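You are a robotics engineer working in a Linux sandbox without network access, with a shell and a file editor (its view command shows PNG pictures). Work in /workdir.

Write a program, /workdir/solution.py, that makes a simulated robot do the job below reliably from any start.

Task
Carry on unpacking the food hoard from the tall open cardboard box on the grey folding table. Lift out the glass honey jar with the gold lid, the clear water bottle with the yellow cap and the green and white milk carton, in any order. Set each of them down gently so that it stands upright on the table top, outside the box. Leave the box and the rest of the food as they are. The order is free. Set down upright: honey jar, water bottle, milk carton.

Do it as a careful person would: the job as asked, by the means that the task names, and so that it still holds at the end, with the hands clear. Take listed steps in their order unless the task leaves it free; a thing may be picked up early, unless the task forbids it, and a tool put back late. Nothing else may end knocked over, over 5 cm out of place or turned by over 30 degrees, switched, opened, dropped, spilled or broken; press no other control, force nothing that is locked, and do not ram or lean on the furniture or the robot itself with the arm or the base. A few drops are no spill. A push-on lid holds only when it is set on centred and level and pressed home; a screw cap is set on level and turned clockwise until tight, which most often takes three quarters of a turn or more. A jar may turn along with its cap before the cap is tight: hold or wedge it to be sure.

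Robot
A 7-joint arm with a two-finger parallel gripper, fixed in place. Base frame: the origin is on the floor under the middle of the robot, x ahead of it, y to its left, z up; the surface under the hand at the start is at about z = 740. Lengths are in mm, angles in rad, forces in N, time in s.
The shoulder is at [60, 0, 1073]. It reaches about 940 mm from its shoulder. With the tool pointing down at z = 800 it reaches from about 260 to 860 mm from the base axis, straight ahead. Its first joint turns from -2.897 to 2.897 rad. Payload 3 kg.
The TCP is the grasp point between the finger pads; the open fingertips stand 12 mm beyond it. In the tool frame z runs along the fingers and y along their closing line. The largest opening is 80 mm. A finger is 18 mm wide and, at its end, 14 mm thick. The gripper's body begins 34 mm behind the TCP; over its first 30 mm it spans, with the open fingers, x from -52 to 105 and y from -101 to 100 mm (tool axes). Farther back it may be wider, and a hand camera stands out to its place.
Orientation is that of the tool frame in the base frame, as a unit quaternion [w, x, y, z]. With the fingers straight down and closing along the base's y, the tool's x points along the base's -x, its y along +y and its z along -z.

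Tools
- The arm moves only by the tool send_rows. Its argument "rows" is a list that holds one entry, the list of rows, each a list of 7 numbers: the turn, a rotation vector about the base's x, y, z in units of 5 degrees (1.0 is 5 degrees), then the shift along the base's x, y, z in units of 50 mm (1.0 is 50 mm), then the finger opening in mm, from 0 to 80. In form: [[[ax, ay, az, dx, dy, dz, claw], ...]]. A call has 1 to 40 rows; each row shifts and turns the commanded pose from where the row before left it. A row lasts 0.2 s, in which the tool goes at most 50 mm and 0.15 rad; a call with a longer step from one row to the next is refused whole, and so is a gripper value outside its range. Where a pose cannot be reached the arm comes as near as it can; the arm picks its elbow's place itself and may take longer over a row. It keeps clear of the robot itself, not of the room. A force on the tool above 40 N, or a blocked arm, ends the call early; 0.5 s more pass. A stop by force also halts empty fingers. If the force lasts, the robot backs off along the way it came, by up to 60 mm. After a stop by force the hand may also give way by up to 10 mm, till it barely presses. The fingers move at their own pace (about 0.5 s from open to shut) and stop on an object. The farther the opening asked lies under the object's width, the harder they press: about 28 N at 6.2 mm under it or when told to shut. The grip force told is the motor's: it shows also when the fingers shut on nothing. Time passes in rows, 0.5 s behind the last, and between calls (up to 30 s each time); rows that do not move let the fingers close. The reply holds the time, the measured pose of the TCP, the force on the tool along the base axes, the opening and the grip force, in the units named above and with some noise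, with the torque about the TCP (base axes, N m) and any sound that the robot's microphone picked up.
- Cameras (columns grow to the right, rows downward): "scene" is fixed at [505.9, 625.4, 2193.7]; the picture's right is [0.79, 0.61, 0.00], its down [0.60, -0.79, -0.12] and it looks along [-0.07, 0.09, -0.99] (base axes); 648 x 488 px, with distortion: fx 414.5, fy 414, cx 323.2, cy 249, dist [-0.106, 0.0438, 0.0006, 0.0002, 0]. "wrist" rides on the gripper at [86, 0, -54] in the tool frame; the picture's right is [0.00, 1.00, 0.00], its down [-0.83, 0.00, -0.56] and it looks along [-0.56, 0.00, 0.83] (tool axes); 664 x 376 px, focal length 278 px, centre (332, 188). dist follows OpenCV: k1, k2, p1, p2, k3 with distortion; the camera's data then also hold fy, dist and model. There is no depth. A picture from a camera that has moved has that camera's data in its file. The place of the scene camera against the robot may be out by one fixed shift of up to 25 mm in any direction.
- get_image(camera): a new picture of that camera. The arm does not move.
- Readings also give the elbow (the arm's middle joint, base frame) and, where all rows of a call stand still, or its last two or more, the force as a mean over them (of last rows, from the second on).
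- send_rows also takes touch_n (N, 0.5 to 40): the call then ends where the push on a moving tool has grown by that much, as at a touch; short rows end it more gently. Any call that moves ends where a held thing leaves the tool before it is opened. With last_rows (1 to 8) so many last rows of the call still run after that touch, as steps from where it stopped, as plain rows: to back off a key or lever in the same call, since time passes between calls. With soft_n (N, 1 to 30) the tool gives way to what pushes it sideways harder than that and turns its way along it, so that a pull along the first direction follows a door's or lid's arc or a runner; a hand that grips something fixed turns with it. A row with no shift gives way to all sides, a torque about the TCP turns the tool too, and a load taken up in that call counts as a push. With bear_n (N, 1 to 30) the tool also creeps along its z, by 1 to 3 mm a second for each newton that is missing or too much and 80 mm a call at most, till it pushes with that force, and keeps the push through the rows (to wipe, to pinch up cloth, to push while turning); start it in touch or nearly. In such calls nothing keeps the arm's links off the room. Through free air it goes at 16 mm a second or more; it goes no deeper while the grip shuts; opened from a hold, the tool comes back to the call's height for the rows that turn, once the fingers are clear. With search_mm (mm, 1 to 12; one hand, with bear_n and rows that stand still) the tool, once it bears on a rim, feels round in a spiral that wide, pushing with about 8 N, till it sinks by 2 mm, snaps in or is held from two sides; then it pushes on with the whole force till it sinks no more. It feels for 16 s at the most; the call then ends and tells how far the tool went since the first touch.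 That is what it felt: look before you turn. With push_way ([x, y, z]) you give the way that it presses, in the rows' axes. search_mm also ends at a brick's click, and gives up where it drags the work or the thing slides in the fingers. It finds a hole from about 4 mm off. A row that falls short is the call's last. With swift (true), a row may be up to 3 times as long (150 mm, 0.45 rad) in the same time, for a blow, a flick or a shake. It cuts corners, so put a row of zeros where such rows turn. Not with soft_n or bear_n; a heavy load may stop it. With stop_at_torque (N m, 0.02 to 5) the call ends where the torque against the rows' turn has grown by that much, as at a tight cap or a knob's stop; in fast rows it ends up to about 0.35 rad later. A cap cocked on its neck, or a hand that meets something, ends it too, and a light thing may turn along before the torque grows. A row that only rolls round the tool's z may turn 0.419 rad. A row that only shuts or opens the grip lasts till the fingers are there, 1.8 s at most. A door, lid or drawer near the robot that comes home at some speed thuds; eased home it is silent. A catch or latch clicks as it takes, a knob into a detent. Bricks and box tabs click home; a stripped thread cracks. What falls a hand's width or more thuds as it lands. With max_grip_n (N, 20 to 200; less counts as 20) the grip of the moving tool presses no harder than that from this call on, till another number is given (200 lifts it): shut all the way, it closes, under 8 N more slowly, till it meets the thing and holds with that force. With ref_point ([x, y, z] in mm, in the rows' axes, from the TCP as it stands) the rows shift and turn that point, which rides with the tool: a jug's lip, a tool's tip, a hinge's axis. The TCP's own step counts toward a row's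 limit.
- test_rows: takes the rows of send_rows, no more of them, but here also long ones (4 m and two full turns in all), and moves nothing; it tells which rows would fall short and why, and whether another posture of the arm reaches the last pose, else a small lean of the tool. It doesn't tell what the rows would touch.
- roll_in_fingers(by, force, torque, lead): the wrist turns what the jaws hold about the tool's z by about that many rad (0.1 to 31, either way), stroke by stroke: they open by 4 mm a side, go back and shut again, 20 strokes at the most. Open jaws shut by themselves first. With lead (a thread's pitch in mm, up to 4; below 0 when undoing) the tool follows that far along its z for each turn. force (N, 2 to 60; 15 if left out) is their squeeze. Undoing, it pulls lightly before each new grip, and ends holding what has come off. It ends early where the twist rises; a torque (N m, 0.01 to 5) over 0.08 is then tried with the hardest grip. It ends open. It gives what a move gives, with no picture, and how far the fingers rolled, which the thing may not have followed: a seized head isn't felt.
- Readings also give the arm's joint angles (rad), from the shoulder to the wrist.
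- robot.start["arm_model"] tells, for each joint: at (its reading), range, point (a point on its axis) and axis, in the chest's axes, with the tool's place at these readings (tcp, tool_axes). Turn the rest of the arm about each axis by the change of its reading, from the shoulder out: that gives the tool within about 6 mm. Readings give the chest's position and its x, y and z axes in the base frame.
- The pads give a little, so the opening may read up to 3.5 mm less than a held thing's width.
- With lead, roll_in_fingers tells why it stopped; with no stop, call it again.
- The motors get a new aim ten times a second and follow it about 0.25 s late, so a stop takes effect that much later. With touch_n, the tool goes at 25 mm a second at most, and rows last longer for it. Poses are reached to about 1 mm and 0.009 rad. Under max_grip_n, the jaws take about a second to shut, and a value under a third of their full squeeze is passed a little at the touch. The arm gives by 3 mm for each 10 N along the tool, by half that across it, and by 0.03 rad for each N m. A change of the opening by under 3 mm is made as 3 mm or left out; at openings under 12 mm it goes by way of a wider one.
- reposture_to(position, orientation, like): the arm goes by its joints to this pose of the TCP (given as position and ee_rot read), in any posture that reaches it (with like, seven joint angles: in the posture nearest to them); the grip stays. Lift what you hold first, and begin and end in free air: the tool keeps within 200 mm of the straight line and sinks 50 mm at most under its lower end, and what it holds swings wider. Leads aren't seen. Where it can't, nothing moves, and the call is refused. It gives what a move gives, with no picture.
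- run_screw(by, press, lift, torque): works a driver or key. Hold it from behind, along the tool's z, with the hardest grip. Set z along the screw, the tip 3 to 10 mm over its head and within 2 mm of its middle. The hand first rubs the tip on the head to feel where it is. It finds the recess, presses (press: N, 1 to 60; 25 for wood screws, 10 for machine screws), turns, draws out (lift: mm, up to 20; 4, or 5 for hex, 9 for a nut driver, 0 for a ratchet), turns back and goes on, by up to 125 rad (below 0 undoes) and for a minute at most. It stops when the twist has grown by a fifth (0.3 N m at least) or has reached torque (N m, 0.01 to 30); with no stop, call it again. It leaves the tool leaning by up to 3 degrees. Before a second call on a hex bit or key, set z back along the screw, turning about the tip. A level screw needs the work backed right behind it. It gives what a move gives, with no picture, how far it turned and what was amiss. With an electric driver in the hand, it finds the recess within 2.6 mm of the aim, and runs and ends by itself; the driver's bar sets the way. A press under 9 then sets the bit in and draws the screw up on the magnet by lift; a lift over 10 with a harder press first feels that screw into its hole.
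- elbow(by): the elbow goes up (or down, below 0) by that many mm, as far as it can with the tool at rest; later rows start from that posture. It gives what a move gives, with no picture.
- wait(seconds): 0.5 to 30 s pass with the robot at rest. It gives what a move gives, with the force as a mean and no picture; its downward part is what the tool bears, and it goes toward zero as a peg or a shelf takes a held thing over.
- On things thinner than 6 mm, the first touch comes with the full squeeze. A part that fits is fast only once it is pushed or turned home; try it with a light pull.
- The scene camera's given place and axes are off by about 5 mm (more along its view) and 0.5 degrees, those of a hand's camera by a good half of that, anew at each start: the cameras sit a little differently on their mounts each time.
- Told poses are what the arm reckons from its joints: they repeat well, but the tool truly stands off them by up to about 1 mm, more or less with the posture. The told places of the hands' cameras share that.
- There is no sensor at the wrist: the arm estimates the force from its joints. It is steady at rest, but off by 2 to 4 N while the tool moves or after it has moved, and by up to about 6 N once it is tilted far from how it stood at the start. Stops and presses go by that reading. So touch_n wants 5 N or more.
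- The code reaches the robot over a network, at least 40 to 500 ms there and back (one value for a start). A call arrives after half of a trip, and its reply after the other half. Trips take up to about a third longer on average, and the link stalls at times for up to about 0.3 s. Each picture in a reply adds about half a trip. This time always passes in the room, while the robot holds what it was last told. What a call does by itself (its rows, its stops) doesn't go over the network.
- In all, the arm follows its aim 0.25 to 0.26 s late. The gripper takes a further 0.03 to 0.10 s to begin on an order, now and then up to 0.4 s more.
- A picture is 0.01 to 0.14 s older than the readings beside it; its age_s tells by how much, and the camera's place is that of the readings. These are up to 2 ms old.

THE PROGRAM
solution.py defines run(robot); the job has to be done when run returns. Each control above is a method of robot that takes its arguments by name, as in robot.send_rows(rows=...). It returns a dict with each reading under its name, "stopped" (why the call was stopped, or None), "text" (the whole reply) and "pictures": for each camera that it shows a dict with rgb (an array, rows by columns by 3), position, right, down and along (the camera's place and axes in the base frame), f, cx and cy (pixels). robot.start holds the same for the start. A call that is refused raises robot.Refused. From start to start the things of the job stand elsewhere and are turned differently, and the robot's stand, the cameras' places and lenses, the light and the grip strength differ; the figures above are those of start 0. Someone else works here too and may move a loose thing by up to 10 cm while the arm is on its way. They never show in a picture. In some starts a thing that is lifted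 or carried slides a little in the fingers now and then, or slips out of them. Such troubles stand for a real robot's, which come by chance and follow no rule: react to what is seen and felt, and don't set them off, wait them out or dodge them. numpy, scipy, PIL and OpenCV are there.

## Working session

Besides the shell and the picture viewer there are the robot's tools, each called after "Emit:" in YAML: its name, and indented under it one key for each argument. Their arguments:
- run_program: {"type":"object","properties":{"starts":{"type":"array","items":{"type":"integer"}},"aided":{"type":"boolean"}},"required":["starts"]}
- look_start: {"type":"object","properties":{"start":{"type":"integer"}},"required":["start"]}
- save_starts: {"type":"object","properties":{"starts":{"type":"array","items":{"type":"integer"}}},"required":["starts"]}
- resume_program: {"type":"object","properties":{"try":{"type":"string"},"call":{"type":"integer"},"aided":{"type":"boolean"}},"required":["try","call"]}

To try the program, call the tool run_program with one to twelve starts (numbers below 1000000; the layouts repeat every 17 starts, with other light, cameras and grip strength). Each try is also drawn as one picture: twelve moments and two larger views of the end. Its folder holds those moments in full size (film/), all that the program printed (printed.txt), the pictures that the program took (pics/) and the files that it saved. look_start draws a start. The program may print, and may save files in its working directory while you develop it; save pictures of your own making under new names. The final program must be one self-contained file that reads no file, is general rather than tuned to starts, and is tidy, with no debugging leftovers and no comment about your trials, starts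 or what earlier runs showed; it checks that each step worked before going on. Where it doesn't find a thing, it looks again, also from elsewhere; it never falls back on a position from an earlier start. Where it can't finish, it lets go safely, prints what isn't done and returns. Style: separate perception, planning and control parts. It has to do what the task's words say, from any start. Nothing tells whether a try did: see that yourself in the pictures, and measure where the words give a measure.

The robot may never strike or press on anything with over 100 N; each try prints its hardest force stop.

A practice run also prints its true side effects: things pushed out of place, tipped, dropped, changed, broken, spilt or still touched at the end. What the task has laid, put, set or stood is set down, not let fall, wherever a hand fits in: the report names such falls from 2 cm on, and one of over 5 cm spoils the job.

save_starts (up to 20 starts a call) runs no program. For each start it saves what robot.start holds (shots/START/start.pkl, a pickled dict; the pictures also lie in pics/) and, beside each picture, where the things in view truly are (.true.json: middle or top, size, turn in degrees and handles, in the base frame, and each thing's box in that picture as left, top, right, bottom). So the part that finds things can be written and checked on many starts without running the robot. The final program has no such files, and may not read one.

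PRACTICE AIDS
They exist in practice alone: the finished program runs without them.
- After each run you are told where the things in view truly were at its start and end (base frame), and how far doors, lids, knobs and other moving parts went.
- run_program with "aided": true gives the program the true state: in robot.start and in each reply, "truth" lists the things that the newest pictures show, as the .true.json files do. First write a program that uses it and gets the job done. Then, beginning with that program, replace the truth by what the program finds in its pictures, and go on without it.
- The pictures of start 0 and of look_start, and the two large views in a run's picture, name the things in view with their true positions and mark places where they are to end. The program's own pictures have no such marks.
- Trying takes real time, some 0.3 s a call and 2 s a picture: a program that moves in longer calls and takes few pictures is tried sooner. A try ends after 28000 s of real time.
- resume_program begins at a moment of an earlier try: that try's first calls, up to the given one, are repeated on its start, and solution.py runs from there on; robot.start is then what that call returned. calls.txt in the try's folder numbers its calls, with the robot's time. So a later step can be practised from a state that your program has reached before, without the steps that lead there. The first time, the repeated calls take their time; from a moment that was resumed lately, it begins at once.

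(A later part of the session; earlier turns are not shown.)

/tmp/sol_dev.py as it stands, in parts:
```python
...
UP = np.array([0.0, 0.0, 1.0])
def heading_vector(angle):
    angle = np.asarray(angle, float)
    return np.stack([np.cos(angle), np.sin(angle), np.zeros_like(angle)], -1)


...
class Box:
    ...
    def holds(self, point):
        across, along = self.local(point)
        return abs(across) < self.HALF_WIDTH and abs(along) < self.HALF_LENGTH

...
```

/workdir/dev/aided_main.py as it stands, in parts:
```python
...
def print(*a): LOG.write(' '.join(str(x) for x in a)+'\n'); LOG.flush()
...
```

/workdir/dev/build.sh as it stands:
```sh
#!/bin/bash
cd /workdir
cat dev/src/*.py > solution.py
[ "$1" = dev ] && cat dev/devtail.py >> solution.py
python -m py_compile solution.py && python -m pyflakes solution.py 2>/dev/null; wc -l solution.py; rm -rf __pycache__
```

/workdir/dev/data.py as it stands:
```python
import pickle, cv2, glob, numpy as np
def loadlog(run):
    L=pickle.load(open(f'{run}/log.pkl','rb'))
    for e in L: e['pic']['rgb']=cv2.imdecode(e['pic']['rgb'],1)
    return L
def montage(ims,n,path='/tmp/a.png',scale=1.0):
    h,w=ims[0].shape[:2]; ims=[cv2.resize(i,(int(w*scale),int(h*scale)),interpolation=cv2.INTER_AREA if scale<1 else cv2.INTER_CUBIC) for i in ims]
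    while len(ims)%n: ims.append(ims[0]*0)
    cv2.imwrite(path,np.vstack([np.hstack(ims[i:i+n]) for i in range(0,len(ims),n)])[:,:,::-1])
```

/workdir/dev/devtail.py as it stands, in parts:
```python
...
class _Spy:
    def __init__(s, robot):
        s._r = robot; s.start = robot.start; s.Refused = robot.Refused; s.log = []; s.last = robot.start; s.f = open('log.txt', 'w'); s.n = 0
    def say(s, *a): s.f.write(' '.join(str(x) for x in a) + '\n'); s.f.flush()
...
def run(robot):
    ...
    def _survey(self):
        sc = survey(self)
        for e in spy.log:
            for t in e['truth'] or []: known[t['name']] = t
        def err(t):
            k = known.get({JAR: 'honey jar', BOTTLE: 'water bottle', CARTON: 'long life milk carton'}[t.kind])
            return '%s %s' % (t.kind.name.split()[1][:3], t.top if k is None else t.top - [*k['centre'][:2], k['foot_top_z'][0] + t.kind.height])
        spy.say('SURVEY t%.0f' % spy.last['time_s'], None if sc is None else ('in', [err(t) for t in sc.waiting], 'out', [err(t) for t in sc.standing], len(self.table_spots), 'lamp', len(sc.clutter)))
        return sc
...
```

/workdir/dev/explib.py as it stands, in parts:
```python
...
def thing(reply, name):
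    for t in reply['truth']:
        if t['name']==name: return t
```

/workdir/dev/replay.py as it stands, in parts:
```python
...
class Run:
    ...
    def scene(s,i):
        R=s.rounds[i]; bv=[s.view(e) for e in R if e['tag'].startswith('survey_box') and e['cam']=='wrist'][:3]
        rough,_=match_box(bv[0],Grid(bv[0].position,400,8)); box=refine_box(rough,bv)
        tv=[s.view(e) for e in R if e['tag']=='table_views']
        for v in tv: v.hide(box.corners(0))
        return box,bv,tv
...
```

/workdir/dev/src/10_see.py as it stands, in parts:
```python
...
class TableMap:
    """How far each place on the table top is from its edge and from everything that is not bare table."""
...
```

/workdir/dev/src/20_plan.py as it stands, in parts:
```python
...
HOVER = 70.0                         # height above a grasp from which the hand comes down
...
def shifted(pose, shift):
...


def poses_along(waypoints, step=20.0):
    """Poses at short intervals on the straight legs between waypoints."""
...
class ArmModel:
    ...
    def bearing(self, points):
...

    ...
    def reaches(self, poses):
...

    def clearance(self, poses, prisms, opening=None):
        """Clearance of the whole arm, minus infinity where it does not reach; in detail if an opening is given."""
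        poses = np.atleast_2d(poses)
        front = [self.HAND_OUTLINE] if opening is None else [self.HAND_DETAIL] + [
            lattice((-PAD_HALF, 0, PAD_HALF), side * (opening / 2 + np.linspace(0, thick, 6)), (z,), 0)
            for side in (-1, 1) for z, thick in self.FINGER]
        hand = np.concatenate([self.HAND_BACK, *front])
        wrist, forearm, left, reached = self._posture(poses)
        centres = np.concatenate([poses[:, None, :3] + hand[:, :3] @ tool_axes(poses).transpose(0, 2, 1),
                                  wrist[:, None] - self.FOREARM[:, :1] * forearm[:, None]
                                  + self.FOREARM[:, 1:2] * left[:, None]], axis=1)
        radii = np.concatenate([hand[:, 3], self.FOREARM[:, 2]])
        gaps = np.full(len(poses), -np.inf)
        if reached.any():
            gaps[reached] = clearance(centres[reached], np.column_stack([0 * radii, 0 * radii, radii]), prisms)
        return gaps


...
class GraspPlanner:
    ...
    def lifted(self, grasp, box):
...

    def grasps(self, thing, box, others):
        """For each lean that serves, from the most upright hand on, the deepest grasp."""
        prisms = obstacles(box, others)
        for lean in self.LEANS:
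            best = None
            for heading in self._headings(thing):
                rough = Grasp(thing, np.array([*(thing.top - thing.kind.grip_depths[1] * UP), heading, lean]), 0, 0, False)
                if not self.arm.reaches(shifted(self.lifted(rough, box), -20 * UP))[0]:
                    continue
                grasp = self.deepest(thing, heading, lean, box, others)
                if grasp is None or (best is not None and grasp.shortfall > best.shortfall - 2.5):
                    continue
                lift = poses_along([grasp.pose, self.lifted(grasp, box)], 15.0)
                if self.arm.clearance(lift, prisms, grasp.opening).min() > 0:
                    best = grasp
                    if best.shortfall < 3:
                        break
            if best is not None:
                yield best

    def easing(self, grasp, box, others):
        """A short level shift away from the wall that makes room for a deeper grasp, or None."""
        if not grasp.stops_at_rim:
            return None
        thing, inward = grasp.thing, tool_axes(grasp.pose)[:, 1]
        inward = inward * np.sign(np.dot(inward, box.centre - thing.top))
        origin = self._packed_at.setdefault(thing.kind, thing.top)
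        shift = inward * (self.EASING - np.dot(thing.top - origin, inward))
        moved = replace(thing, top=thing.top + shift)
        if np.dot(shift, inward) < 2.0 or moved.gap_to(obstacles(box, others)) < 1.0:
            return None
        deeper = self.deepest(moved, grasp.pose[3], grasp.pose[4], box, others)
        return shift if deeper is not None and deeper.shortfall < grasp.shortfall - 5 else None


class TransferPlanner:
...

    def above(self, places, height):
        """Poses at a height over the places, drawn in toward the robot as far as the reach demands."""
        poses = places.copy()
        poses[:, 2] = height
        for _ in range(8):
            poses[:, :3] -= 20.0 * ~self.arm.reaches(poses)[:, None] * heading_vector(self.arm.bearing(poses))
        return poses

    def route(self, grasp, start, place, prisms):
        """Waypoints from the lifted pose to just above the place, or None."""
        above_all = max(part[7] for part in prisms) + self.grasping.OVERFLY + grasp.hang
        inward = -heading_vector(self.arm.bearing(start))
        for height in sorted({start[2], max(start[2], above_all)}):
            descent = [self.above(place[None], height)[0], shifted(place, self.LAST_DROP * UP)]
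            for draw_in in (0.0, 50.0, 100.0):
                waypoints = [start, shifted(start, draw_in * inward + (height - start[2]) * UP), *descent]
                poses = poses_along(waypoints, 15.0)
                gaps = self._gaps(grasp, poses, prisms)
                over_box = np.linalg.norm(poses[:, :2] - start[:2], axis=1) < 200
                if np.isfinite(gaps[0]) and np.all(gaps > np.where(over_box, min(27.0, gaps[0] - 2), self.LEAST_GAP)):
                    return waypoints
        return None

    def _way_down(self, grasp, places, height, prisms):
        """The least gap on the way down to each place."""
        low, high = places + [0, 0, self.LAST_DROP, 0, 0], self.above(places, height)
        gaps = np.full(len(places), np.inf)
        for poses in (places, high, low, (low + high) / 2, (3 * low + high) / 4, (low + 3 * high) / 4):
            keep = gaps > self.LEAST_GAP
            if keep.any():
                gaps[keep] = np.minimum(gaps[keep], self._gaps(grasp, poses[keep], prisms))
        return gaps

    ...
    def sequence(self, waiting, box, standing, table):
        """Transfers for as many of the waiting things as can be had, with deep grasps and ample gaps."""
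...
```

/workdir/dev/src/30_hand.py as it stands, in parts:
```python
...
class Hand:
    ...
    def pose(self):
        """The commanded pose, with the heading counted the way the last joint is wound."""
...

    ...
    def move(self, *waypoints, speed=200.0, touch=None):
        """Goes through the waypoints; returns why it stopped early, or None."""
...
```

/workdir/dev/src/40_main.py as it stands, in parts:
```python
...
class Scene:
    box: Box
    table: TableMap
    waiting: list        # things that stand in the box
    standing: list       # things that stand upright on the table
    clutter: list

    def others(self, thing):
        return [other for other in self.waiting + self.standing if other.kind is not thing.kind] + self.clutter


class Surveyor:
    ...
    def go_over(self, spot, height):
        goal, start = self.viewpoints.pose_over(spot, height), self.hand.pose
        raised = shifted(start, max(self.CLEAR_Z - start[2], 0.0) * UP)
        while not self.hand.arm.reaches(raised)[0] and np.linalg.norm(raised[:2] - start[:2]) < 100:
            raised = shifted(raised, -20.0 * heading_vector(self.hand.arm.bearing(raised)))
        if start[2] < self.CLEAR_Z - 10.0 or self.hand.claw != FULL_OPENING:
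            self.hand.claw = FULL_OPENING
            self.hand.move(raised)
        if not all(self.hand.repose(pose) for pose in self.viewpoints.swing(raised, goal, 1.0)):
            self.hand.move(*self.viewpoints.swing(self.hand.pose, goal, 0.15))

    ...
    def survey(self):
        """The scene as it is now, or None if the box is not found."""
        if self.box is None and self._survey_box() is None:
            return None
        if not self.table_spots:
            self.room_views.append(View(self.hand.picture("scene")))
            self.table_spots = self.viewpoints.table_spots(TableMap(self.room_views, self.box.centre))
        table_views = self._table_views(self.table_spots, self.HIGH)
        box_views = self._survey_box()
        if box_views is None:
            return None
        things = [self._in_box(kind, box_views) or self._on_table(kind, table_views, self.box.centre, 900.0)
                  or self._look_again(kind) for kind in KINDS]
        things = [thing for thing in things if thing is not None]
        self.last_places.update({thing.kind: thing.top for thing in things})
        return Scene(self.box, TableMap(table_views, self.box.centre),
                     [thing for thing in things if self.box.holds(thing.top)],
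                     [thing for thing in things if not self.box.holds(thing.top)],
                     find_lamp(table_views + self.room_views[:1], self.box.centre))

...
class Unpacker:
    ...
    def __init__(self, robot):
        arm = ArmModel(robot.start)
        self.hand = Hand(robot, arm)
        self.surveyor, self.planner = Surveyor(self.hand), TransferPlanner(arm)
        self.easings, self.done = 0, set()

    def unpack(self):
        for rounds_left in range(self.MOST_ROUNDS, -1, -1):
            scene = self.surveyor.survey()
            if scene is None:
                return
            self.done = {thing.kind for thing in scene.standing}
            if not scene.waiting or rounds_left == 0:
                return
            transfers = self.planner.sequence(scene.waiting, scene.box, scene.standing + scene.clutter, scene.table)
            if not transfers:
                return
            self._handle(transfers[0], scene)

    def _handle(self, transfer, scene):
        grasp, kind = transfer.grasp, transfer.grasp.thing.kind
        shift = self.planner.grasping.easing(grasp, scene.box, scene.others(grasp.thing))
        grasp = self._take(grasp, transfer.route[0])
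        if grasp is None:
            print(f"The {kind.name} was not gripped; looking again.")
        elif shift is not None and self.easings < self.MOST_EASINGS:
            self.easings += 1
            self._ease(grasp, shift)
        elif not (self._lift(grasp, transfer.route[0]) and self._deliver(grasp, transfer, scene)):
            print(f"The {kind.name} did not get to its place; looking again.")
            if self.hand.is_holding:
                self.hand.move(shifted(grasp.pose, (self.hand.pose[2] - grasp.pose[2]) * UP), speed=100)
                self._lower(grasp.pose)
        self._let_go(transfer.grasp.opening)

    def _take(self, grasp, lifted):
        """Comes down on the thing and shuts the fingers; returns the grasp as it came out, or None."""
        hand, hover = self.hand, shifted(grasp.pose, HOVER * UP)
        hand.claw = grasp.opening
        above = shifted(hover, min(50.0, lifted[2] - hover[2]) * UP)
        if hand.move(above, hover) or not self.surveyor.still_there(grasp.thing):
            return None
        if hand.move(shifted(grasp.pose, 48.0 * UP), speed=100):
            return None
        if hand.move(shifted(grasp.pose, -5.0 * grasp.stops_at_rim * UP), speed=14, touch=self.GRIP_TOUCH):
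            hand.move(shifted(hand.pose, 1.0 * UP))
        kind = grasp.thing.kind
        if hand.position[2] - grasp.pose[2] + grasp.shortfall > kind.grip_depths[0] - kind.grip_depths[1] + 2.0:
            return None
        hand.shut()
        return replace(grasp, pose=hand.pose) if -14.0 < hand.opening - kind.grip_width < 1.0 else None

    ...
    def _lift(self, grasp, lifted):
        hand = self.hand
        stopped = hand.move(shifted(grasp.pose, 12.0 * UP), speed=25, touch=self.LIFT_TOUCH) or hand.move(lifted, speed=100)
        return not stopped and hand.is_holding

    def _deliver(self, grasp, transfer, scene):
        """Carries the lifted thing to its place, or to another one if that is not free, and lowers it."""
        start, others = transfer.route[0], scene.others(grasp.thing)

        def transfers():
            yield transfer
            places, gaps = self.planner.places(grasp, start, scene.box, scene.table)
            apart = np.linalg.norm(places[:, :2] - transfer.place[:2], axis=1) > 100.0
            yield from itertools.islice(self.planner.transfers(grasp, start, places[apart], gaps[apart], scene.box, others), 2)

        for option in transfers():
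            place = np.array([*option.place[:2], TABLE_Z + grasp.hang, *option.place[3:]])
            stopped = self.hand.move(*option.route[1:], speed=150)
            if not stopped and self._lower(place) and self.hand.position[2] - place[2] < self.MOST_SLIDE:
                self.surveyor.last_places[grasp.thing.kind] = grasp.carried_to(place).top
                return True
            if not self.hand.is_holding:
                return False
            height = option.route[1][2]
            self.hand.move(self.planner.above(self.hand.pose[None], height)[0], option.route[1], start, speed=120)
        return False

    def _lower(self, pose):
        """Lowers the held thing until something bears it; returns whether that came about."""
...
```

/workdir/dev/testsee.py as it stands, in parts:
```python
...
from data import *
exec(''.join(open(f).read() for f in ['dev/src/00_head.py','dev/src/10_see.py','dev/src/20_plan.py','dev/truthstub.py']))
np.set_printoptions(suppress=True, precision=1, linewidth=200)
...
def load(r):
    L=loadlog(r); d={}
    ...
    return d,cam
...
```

```bash
cd /workdir; python - <<'E'
p='dev/src/20_plan.py'; s=open(p).read()
s=s.replace('''    def clearance(self, poses, prisms, opening=None):
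        """Clearance of the whole arm''','''    def above(self, poses, height):
        """Poses at a height over the given ones, drawn in toward the robot as far as the reach demands."""
        poses = np.array(poses, ndmin=2)
        poses[:, 2] = height
        for _ in range(8):
            poses[:, :3] -= 20.0 * ~self.reaches(poses)[:, None] * heading_vector(self.bearing(poses))
        return poses

    def clearance(self, poses, prisms, opening=None):
        """Clearance of the whole arm''')
a=s.index('    def above(self, places, height):'); b=s.index('    def route(self')
s=s[:a]+s[b:]
s=s.replace('self.above(place[None], height)[0]','self.arm.above(place, height)[0]').replace('self.above(places, height)','self.arm.above(places, height)')
s=s.replace('''    def grasps(self, thing, box, others):''','''    def approach(self, pose, box):
        """Waypoints from above everything down to the hover over a pose."""
        hover = shifted(pose, HOVER * UP)
        return [self.arm.above(hover, max(hover[2] + 20.0, box.centre[2] + 110.0))[0], hover]

    def grasps(self, thing, box, others):''')
s=s.replace('''                lift = poses_along([grasp.pose, self.lifted(grasp, box)], 15.0)
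                if self.arm.clearance(lift, prisms, grasp.opening).min() > 0:''','''                way = poses_along([*self.approach(grasp.pose, box), grasp.pose, self.lifted(grasp, box)], 15.0)
                if self.arm.clearance(way, prisms, grasp.opening).min() > 0:''')
s=s.replace('''        if not grasp.stops_at_rim:
            return None''','''        if not (grasp.stops_at_rim and box.holds(grasp.thing.top)):
            return None''')
open(p,'w').write(s)

p='dev/src/40_main.py'; s=open(p).read()
s=s.replace('''    waiting: list        # things that stand in the box
    standing: list       # things that stand upright on the table
    clutter: list

    def others(self, thing):
        return [other for other in self.waiting + self.standing if other.kind is not thing.kind] + self.clutter
''','''    upright: list        # the things of the job that stand, in the box or on the table
    clutter: list

    def others(self, thing):
        return [other for other in self.upright if other.kind is not thing.kind] + self.clutter
''')
s=s.replace('''        raised = shifted(start, max(self.CLEAR_Z - start[2], 0.0) * UP)
        while not self.hand.arm.reaches(raised)[0] and np.linalg.norm(raised[:2] - start[:2]) < 100:
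            raised = shifted(raised, -20.0 * heading_vector(self.hand.arm.bearing(raised)))
''','''        raised = self.hand.arm.above(start, self.CLEAR_Z)[0] if start[2] < self.CLEAR_Z else start
''')
s=s.replace('''        return Scene(self.box, TableMap(table_views, self.box.centre),
                     [thing for thing in things if self.box.holds(thing.top)],
                     [thing for thing in things if not self.box.holds(thing.top)],
                     find_lamp''','''        return Scene(self.box, TableMap(table_views, self.box.centre), things,
                     find_lamp''')
s=s.replace('''        self.easings, self.done = 0, set()
''','''        self.easings = 0
        self.done = set()        # kinds that the hand has set down and that were then seen upright on the table
''')
s=s.replace('''            self.done = {thing.kind for thing in scene.standing}
            if not scene.waiting or rounds_left == 0:
                return
            transfers = self.planner.sequence(scene.waiting, scene.box, scene.standing + scene.clutter, scene.table)
''','''            self.done = self.set_down & {thing.kind for thing in scene.upright if not scene.box.holds(thing.top)}
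            waiting = [thing for thing in scene.upright if thing.kind not in self.done]
            standing = [thing for thing in scene.upright if thing.kind in self.done]
            if not waiting or rounds_left == 0:
                return
            transfers = self.planner.sequence(waiting, scene.box, standing + scene.clutter, scene.table)
''')
s=s.replace('''        self.done = set()        # kinds that the hand has set down and that were then seen upright on the table
''','''        self.set_down = set()    # kinds that the hand has stood on the table; one that fell there does not count
        self.done = set()        # those of them that were then seen upright
''')
s=s.replace('''        grasp = self._take(grasp, transfer.route[0])
''','''        grasp = self._take(grasp, scene.box)
''')
s=s.replace('''        elif not (self._lift(grasp, transfer.route[0]) and self._deliver(grasp, transfer, scene)):
            print(f"The {kind.name} did not get to its place; looking again.")
            if self.hand.is_holding:
                self.hand.move(shifted(grasp.pose, (self.hand.pose[2] - grasp.pose[2]) * UP), speed=100)
                self._lower(grasp.pose)
''','''        elif self._lift(grasp, transfer.route[0]) and self._deliver(grasp, transfer, scene):
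            self.set_down.add(kind)
        elif self.hand.is_holding:
            print(f"The {kind.name} did not get to its place; putting it back.")
            self.hand.move(shifted(grasp.pose, (self.hand.pose[2] - grasp.pose[2]) * UP), speed=100)
            self._lower(grasp.pose)
        else:
            print(f"The {kind.name} slipped out of the fingers; looking for it.")
            self.surveyor.last_places[kind] = self.hand.position
''')
s=s.replace('''    def _take(self, grasp, lifted):''','''    def _take(self, grasp, box):''')
s=s.replace('''        hand, hover = self.hand, shifted(grasp.pose, HOVER * UP)
        hand.claw = grasp.opening
        above = shifted(hover, min(50.0, lifted[2] - hover[2]) * UP)
        if hand.move(above, hover) or not''','''        hand = self.hand
        hand.claw = grasp.opening
        if hand.move(*self.planner.grasping.approach(grasp.pose, box)) or not''')
s=s.replace('self.planner.above(self.hand.pose[None], height)[0]','self.hand.arm.above(self.hand.pose, height)[0]')
open(p,'w').write(s)

p='dev/devtail.py'; s=open(p).read()
s=s.replace("""('in', [err(t) for t in sc.waiting], 'out', [err(t) for t in sc.standing],""","""('in', [err(t) for t in sc.upright if sc.box.holds(t.top)], 'out', [err(t) for t in sc.upright if not sc.box.holds(t.top)],""")
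s=s.replace("""s._r = robot; s.start = robot.start;""","""s._r = robot; s.start = {**pickle.load(open('/workdir/shots/0/start.pkl', 'rb')), **robot.start} if 'arm_model' not in robot.start else robot.start;""")
open(p,'w').write(s)
E
dev/build.sh dev; python - <<'E'
import pickle,numpy as np
for n in (0,3,5):
    s=pickle.load(open(f'/workdir/shots/{n}/start.pkl','rb')); print(s['chest position'], s['position'])
print({k:np.round(v,3).tolist() for k,v in s['arm_model'].items() if k!='joints'})
E
```

```text
1350 solution.py
[0.1, 0.1, 1073.0] [286.9, 340.2, 1255.7]
[0.1, 0.1, 1073.1] [318.7, -202.5, 1237.4]
[-0.1, -0.1, 1072.9] [424.1, 235.8, 1266.6]Traceback (most recent call last):
  File "<stdin>", line 4, in <module>
    return _wrapfunc(a, 'round', decimals=decimals, out=out)
    return _wrapit(obj, method, *args, **kwds)
    result = getattr(arr, method)(*args, **kwds)
numpy._core._exceptions._UFuncOutputCastingError: Cannot cast ufunc 'multiply' output from dtype('float64') to dtype('bool') with casting rule 'same_kind'
```

Emit:
resume_program:
  try: "016_start17"
  call: 31
  aided: true

```text
start 17: the program ran to its end; ended at 274 s after 121 calls; force stops 0; side effects: none; picture: runs/017_start17/film.png
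truly, at the start (base frame, mm): honey jar middle [519.0, 479.0, 1011.0], turned -135.0 degrees; folding table top [555.0, 774.0, 740.0], turned -135.0 degrees; water bottle middle [616.0, 410.0, 960.0], turned -135.0 degrees; long life milk carton middle [636.0, 333.0, 955.0], turned -135.0 degrees; tuck flap middle [408.0, 278.0, 1047.0], turned to 3.0 degrees (shut 0.0, open 90.0); cardboard box lid middle [464.0, 325.0, 1029.0], turned to 180.1 degrees (shut 0.0, open 180.0); lid middle [519.0, 479.0, 1056.0], turned -135.0 degrees
truly, at the end (base frame, mm): honey jar middle [170.0, 723.0, 788.0], turned -102.0 degrees; folding table top [555.0, 774.0, 740.0], turned -135.0 degrees; water bottle middle [291.0, 785.0, 846.0], turned -93.0 degrees; long life milk carton middle [329.0, 644.0, 841.0], turned -113.0 degrees; cardboard box lid middle [464.0, 325.0, 1028.0], turned to 180.4 degrees (shut 0.0, open 180.0); tuck flap middle [408.0, 278.0, 1046.0], turned to 3.0 degrees (shut 0.0, open 90.0); locking tongue middle [639.0, 489.0, 1017.0], turned to -6.0 degrees (shut 0.0, open 60.0); locking tab middle [631.0, 481.0, 1001.0], turned to -0.1 degrees (shut 0.0, open 90.0); can of kidney beans middle [523.0, 484.0, 908.0], turned -25.0 degrees; lid middle [329.0, 644.0, 941.0], turned -113.0 degrees; tall cardboard box middle [569.0, 421.0, 885.0], turned -135.0 degrees; trail meal pouch middle [556.0, 434.0, 838.0], turned -135.0 degrees; can of tomatoes middle [616.0, 410.0, 798.0], turned -135.0 degrees; can of tomatoes middle [636.0, 333.0, 798.0], turned -135.0 degrees; lid middle [291.0, 785.0, 950.0], turned -93.0 degrees
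truly, parts that move: tuck flap turns from 0 (shut) to 90 (open) degrees: 3 at the start, 3 to 3 on the way, 3 at the end; cardboard box lid turns from 0 (shut) to 180 (open) degrees: 180.1 at the start, 180.1 to 180.4 on the way, 180.4 at the end; locking tongue turns from 0 (shut) to 60 (open) degrees: -6 at the start, -6 to -6 on the way, -6 at the end; locking tab turns from 0 (shut) to 90 (open) degrees: -0 at the start, -0.1 to -0 on the way, -0.1 at the end
Done: the honey jar, the water bottle and the milk carton stand on the table.
```

```bash
cd /workdir; grep -B4 -A5 "left the tool" runs/011_start0/log.txt | cut -c1-200 | tail -14; python - <<'E'
import pickle,numpy as np
s=pickle.load(open(f'/workdir/shots/0/start.pkl','rb'))
for k,v in s['arm_model'].items(): print(k,v)
import sys; sys.path.insert(0,'dev')
from data import *
L=loadlog('runs/011_start0')
ims=[]
for e in L:
    for t in e['truth'] or []:
        if t['name']=='honey jar' and t['tilt']>45 and len(ims)<6 and e['cam']=='wrist' and 'table' in e['tag']: ims.append(e['pic']['rgb']); last=(e['n'],t)
print(last); montage(ims[:4],2)
E
```

```text
SURVEY t133 ('in', ['jar [ 0.2  0.6 -0.6]', 'car [ 1.  -0.4  0.1]'], 'out', ['bot [-0.7  0.  -1.8]'], 3)
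HANDLE honey jar [ 517.2  477.6 1034.4] h 0 lean 0 open 80.0 short 0.0 rim False place [129.7 721.2 812. ] merit 46
  73 take rows t139 [517.5, 477.9, 1104.5] o 79.9 g 0.0 F [-0.3, -1.0, 2.4]  jar rel [  0  -1 -94] foot 963 tilt 0 
--
  87 deliver/lower wait t172 [128.9, 721.4, 813.7] o 69.5 g 27.9 F [-1.6, 0.0, -2.5]  jar rel [  0   0 -26] foot 740 tilt 1 
  88 deliver/lower rows t173 [129.4, 721.5, 813.7] o 69.5 g 27.5 F [-0.2, -0.5, -2.4]  jar rel [  1   0 -26] foot 740 tilt 1 stopped in row 5: the force on the tool changed by as much as was aske
  89 deliver/lower wait t174 [129.3, 721.6, 813.7] o 69.5 g 27.3 F [0.0, -0.4, -3.2]  jar rel [  1   0 -26] foot 740 tilt 1 
  90 deliver rows t182 [516.3, 477.9, 1136.8] o 69.5 g 27.5 F [-1.1, -1.4, -5.0]  jar rel [  0   0 -26] foot 1063 tilt 1 
  91 deliver rows t186 [189.5, 620.6, 1058.3] o 0.0 g 22.0 F [0.2, 0.0, 1.0]  stopped in row 16: the held thing left the tool; the commanded pose is heard: thud
  92 let_go rows t187 [189.5, 620.5, 1058.1] o 79.7 g 0.0 F [0.1, 0.0, 0.6]  
  93 let_go rows t189 [189.3, 620.2, 1128.2] o 79.7 g 0.0 F [0.4, -0.8, 0.9]  
SURVEY t212 ('in', ['car [ 1.  -0.7 -0.4]'], 'out', ['bot [-1.3 -0.2 -0.7]'], 3)
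HANDLE milk carton [ 637.   332.3 1043.6] h 15 lean 0 open 80.0 short 15.0 rim True place [149.6 721.2 931. ] merit 40
  114 take rows t216 [637.7, 332.6, 1112.8] o 79.7 g 0.1 F [-0.3, -0.6, 1.1]  car rel [  -2    0 -158] foot 853 tilt 0 
at [0.87947, -0.4592, 0.07854, 2.06071, 0.03403, 1.53903, 0.94928]
range [[-2.86234, 2.86234], [-1.72788, 1.72788], [-2.86234, 2.86234], [0.10472, 3.03687], [-2.86234, 2.86234], [-0.57596, 3.12414], [-3.64774, 2.07694]]
point [[60.0, 0.0, 0.0], [60.0, 0.0, 0.0], [-29.3, -107.9, 283.3], [12.7, -47.0, 319.7], [235.5, 268.8, 389.9], [235.5, 268.8, 389.9], [286.9, 340.2, 282.8]]
axis [[0.0, 0.0, 1.0], [-0.7704, 0.6375, 0.0], [-0.2826, -0.3415, 0.8964], [-0.8129, 0.5814, -0.0348], [0.5823, 0.8123, -0.0319], [-0.8127, 0.5826, -0.0008], [0.0005, -0.0006, -1.0]]
slides [False, False, False, False, False, False, False]
tcp [286.9, 340.1, 182.8]
tool_axes [[-1.0, 0.0005, -0.0005], [0.0005, 1.0, -0.0006], [0.0005, -0.0006, -1.0]]
(130, {'name': 'honey jar', 'centre': [293.0, 599.0, 775.0], 'size': [70.0, 70.0, 96.0], 'yaw': -104.0, 'tilt': 90, 'foot_top_z': [734.0, 816.0]})
```

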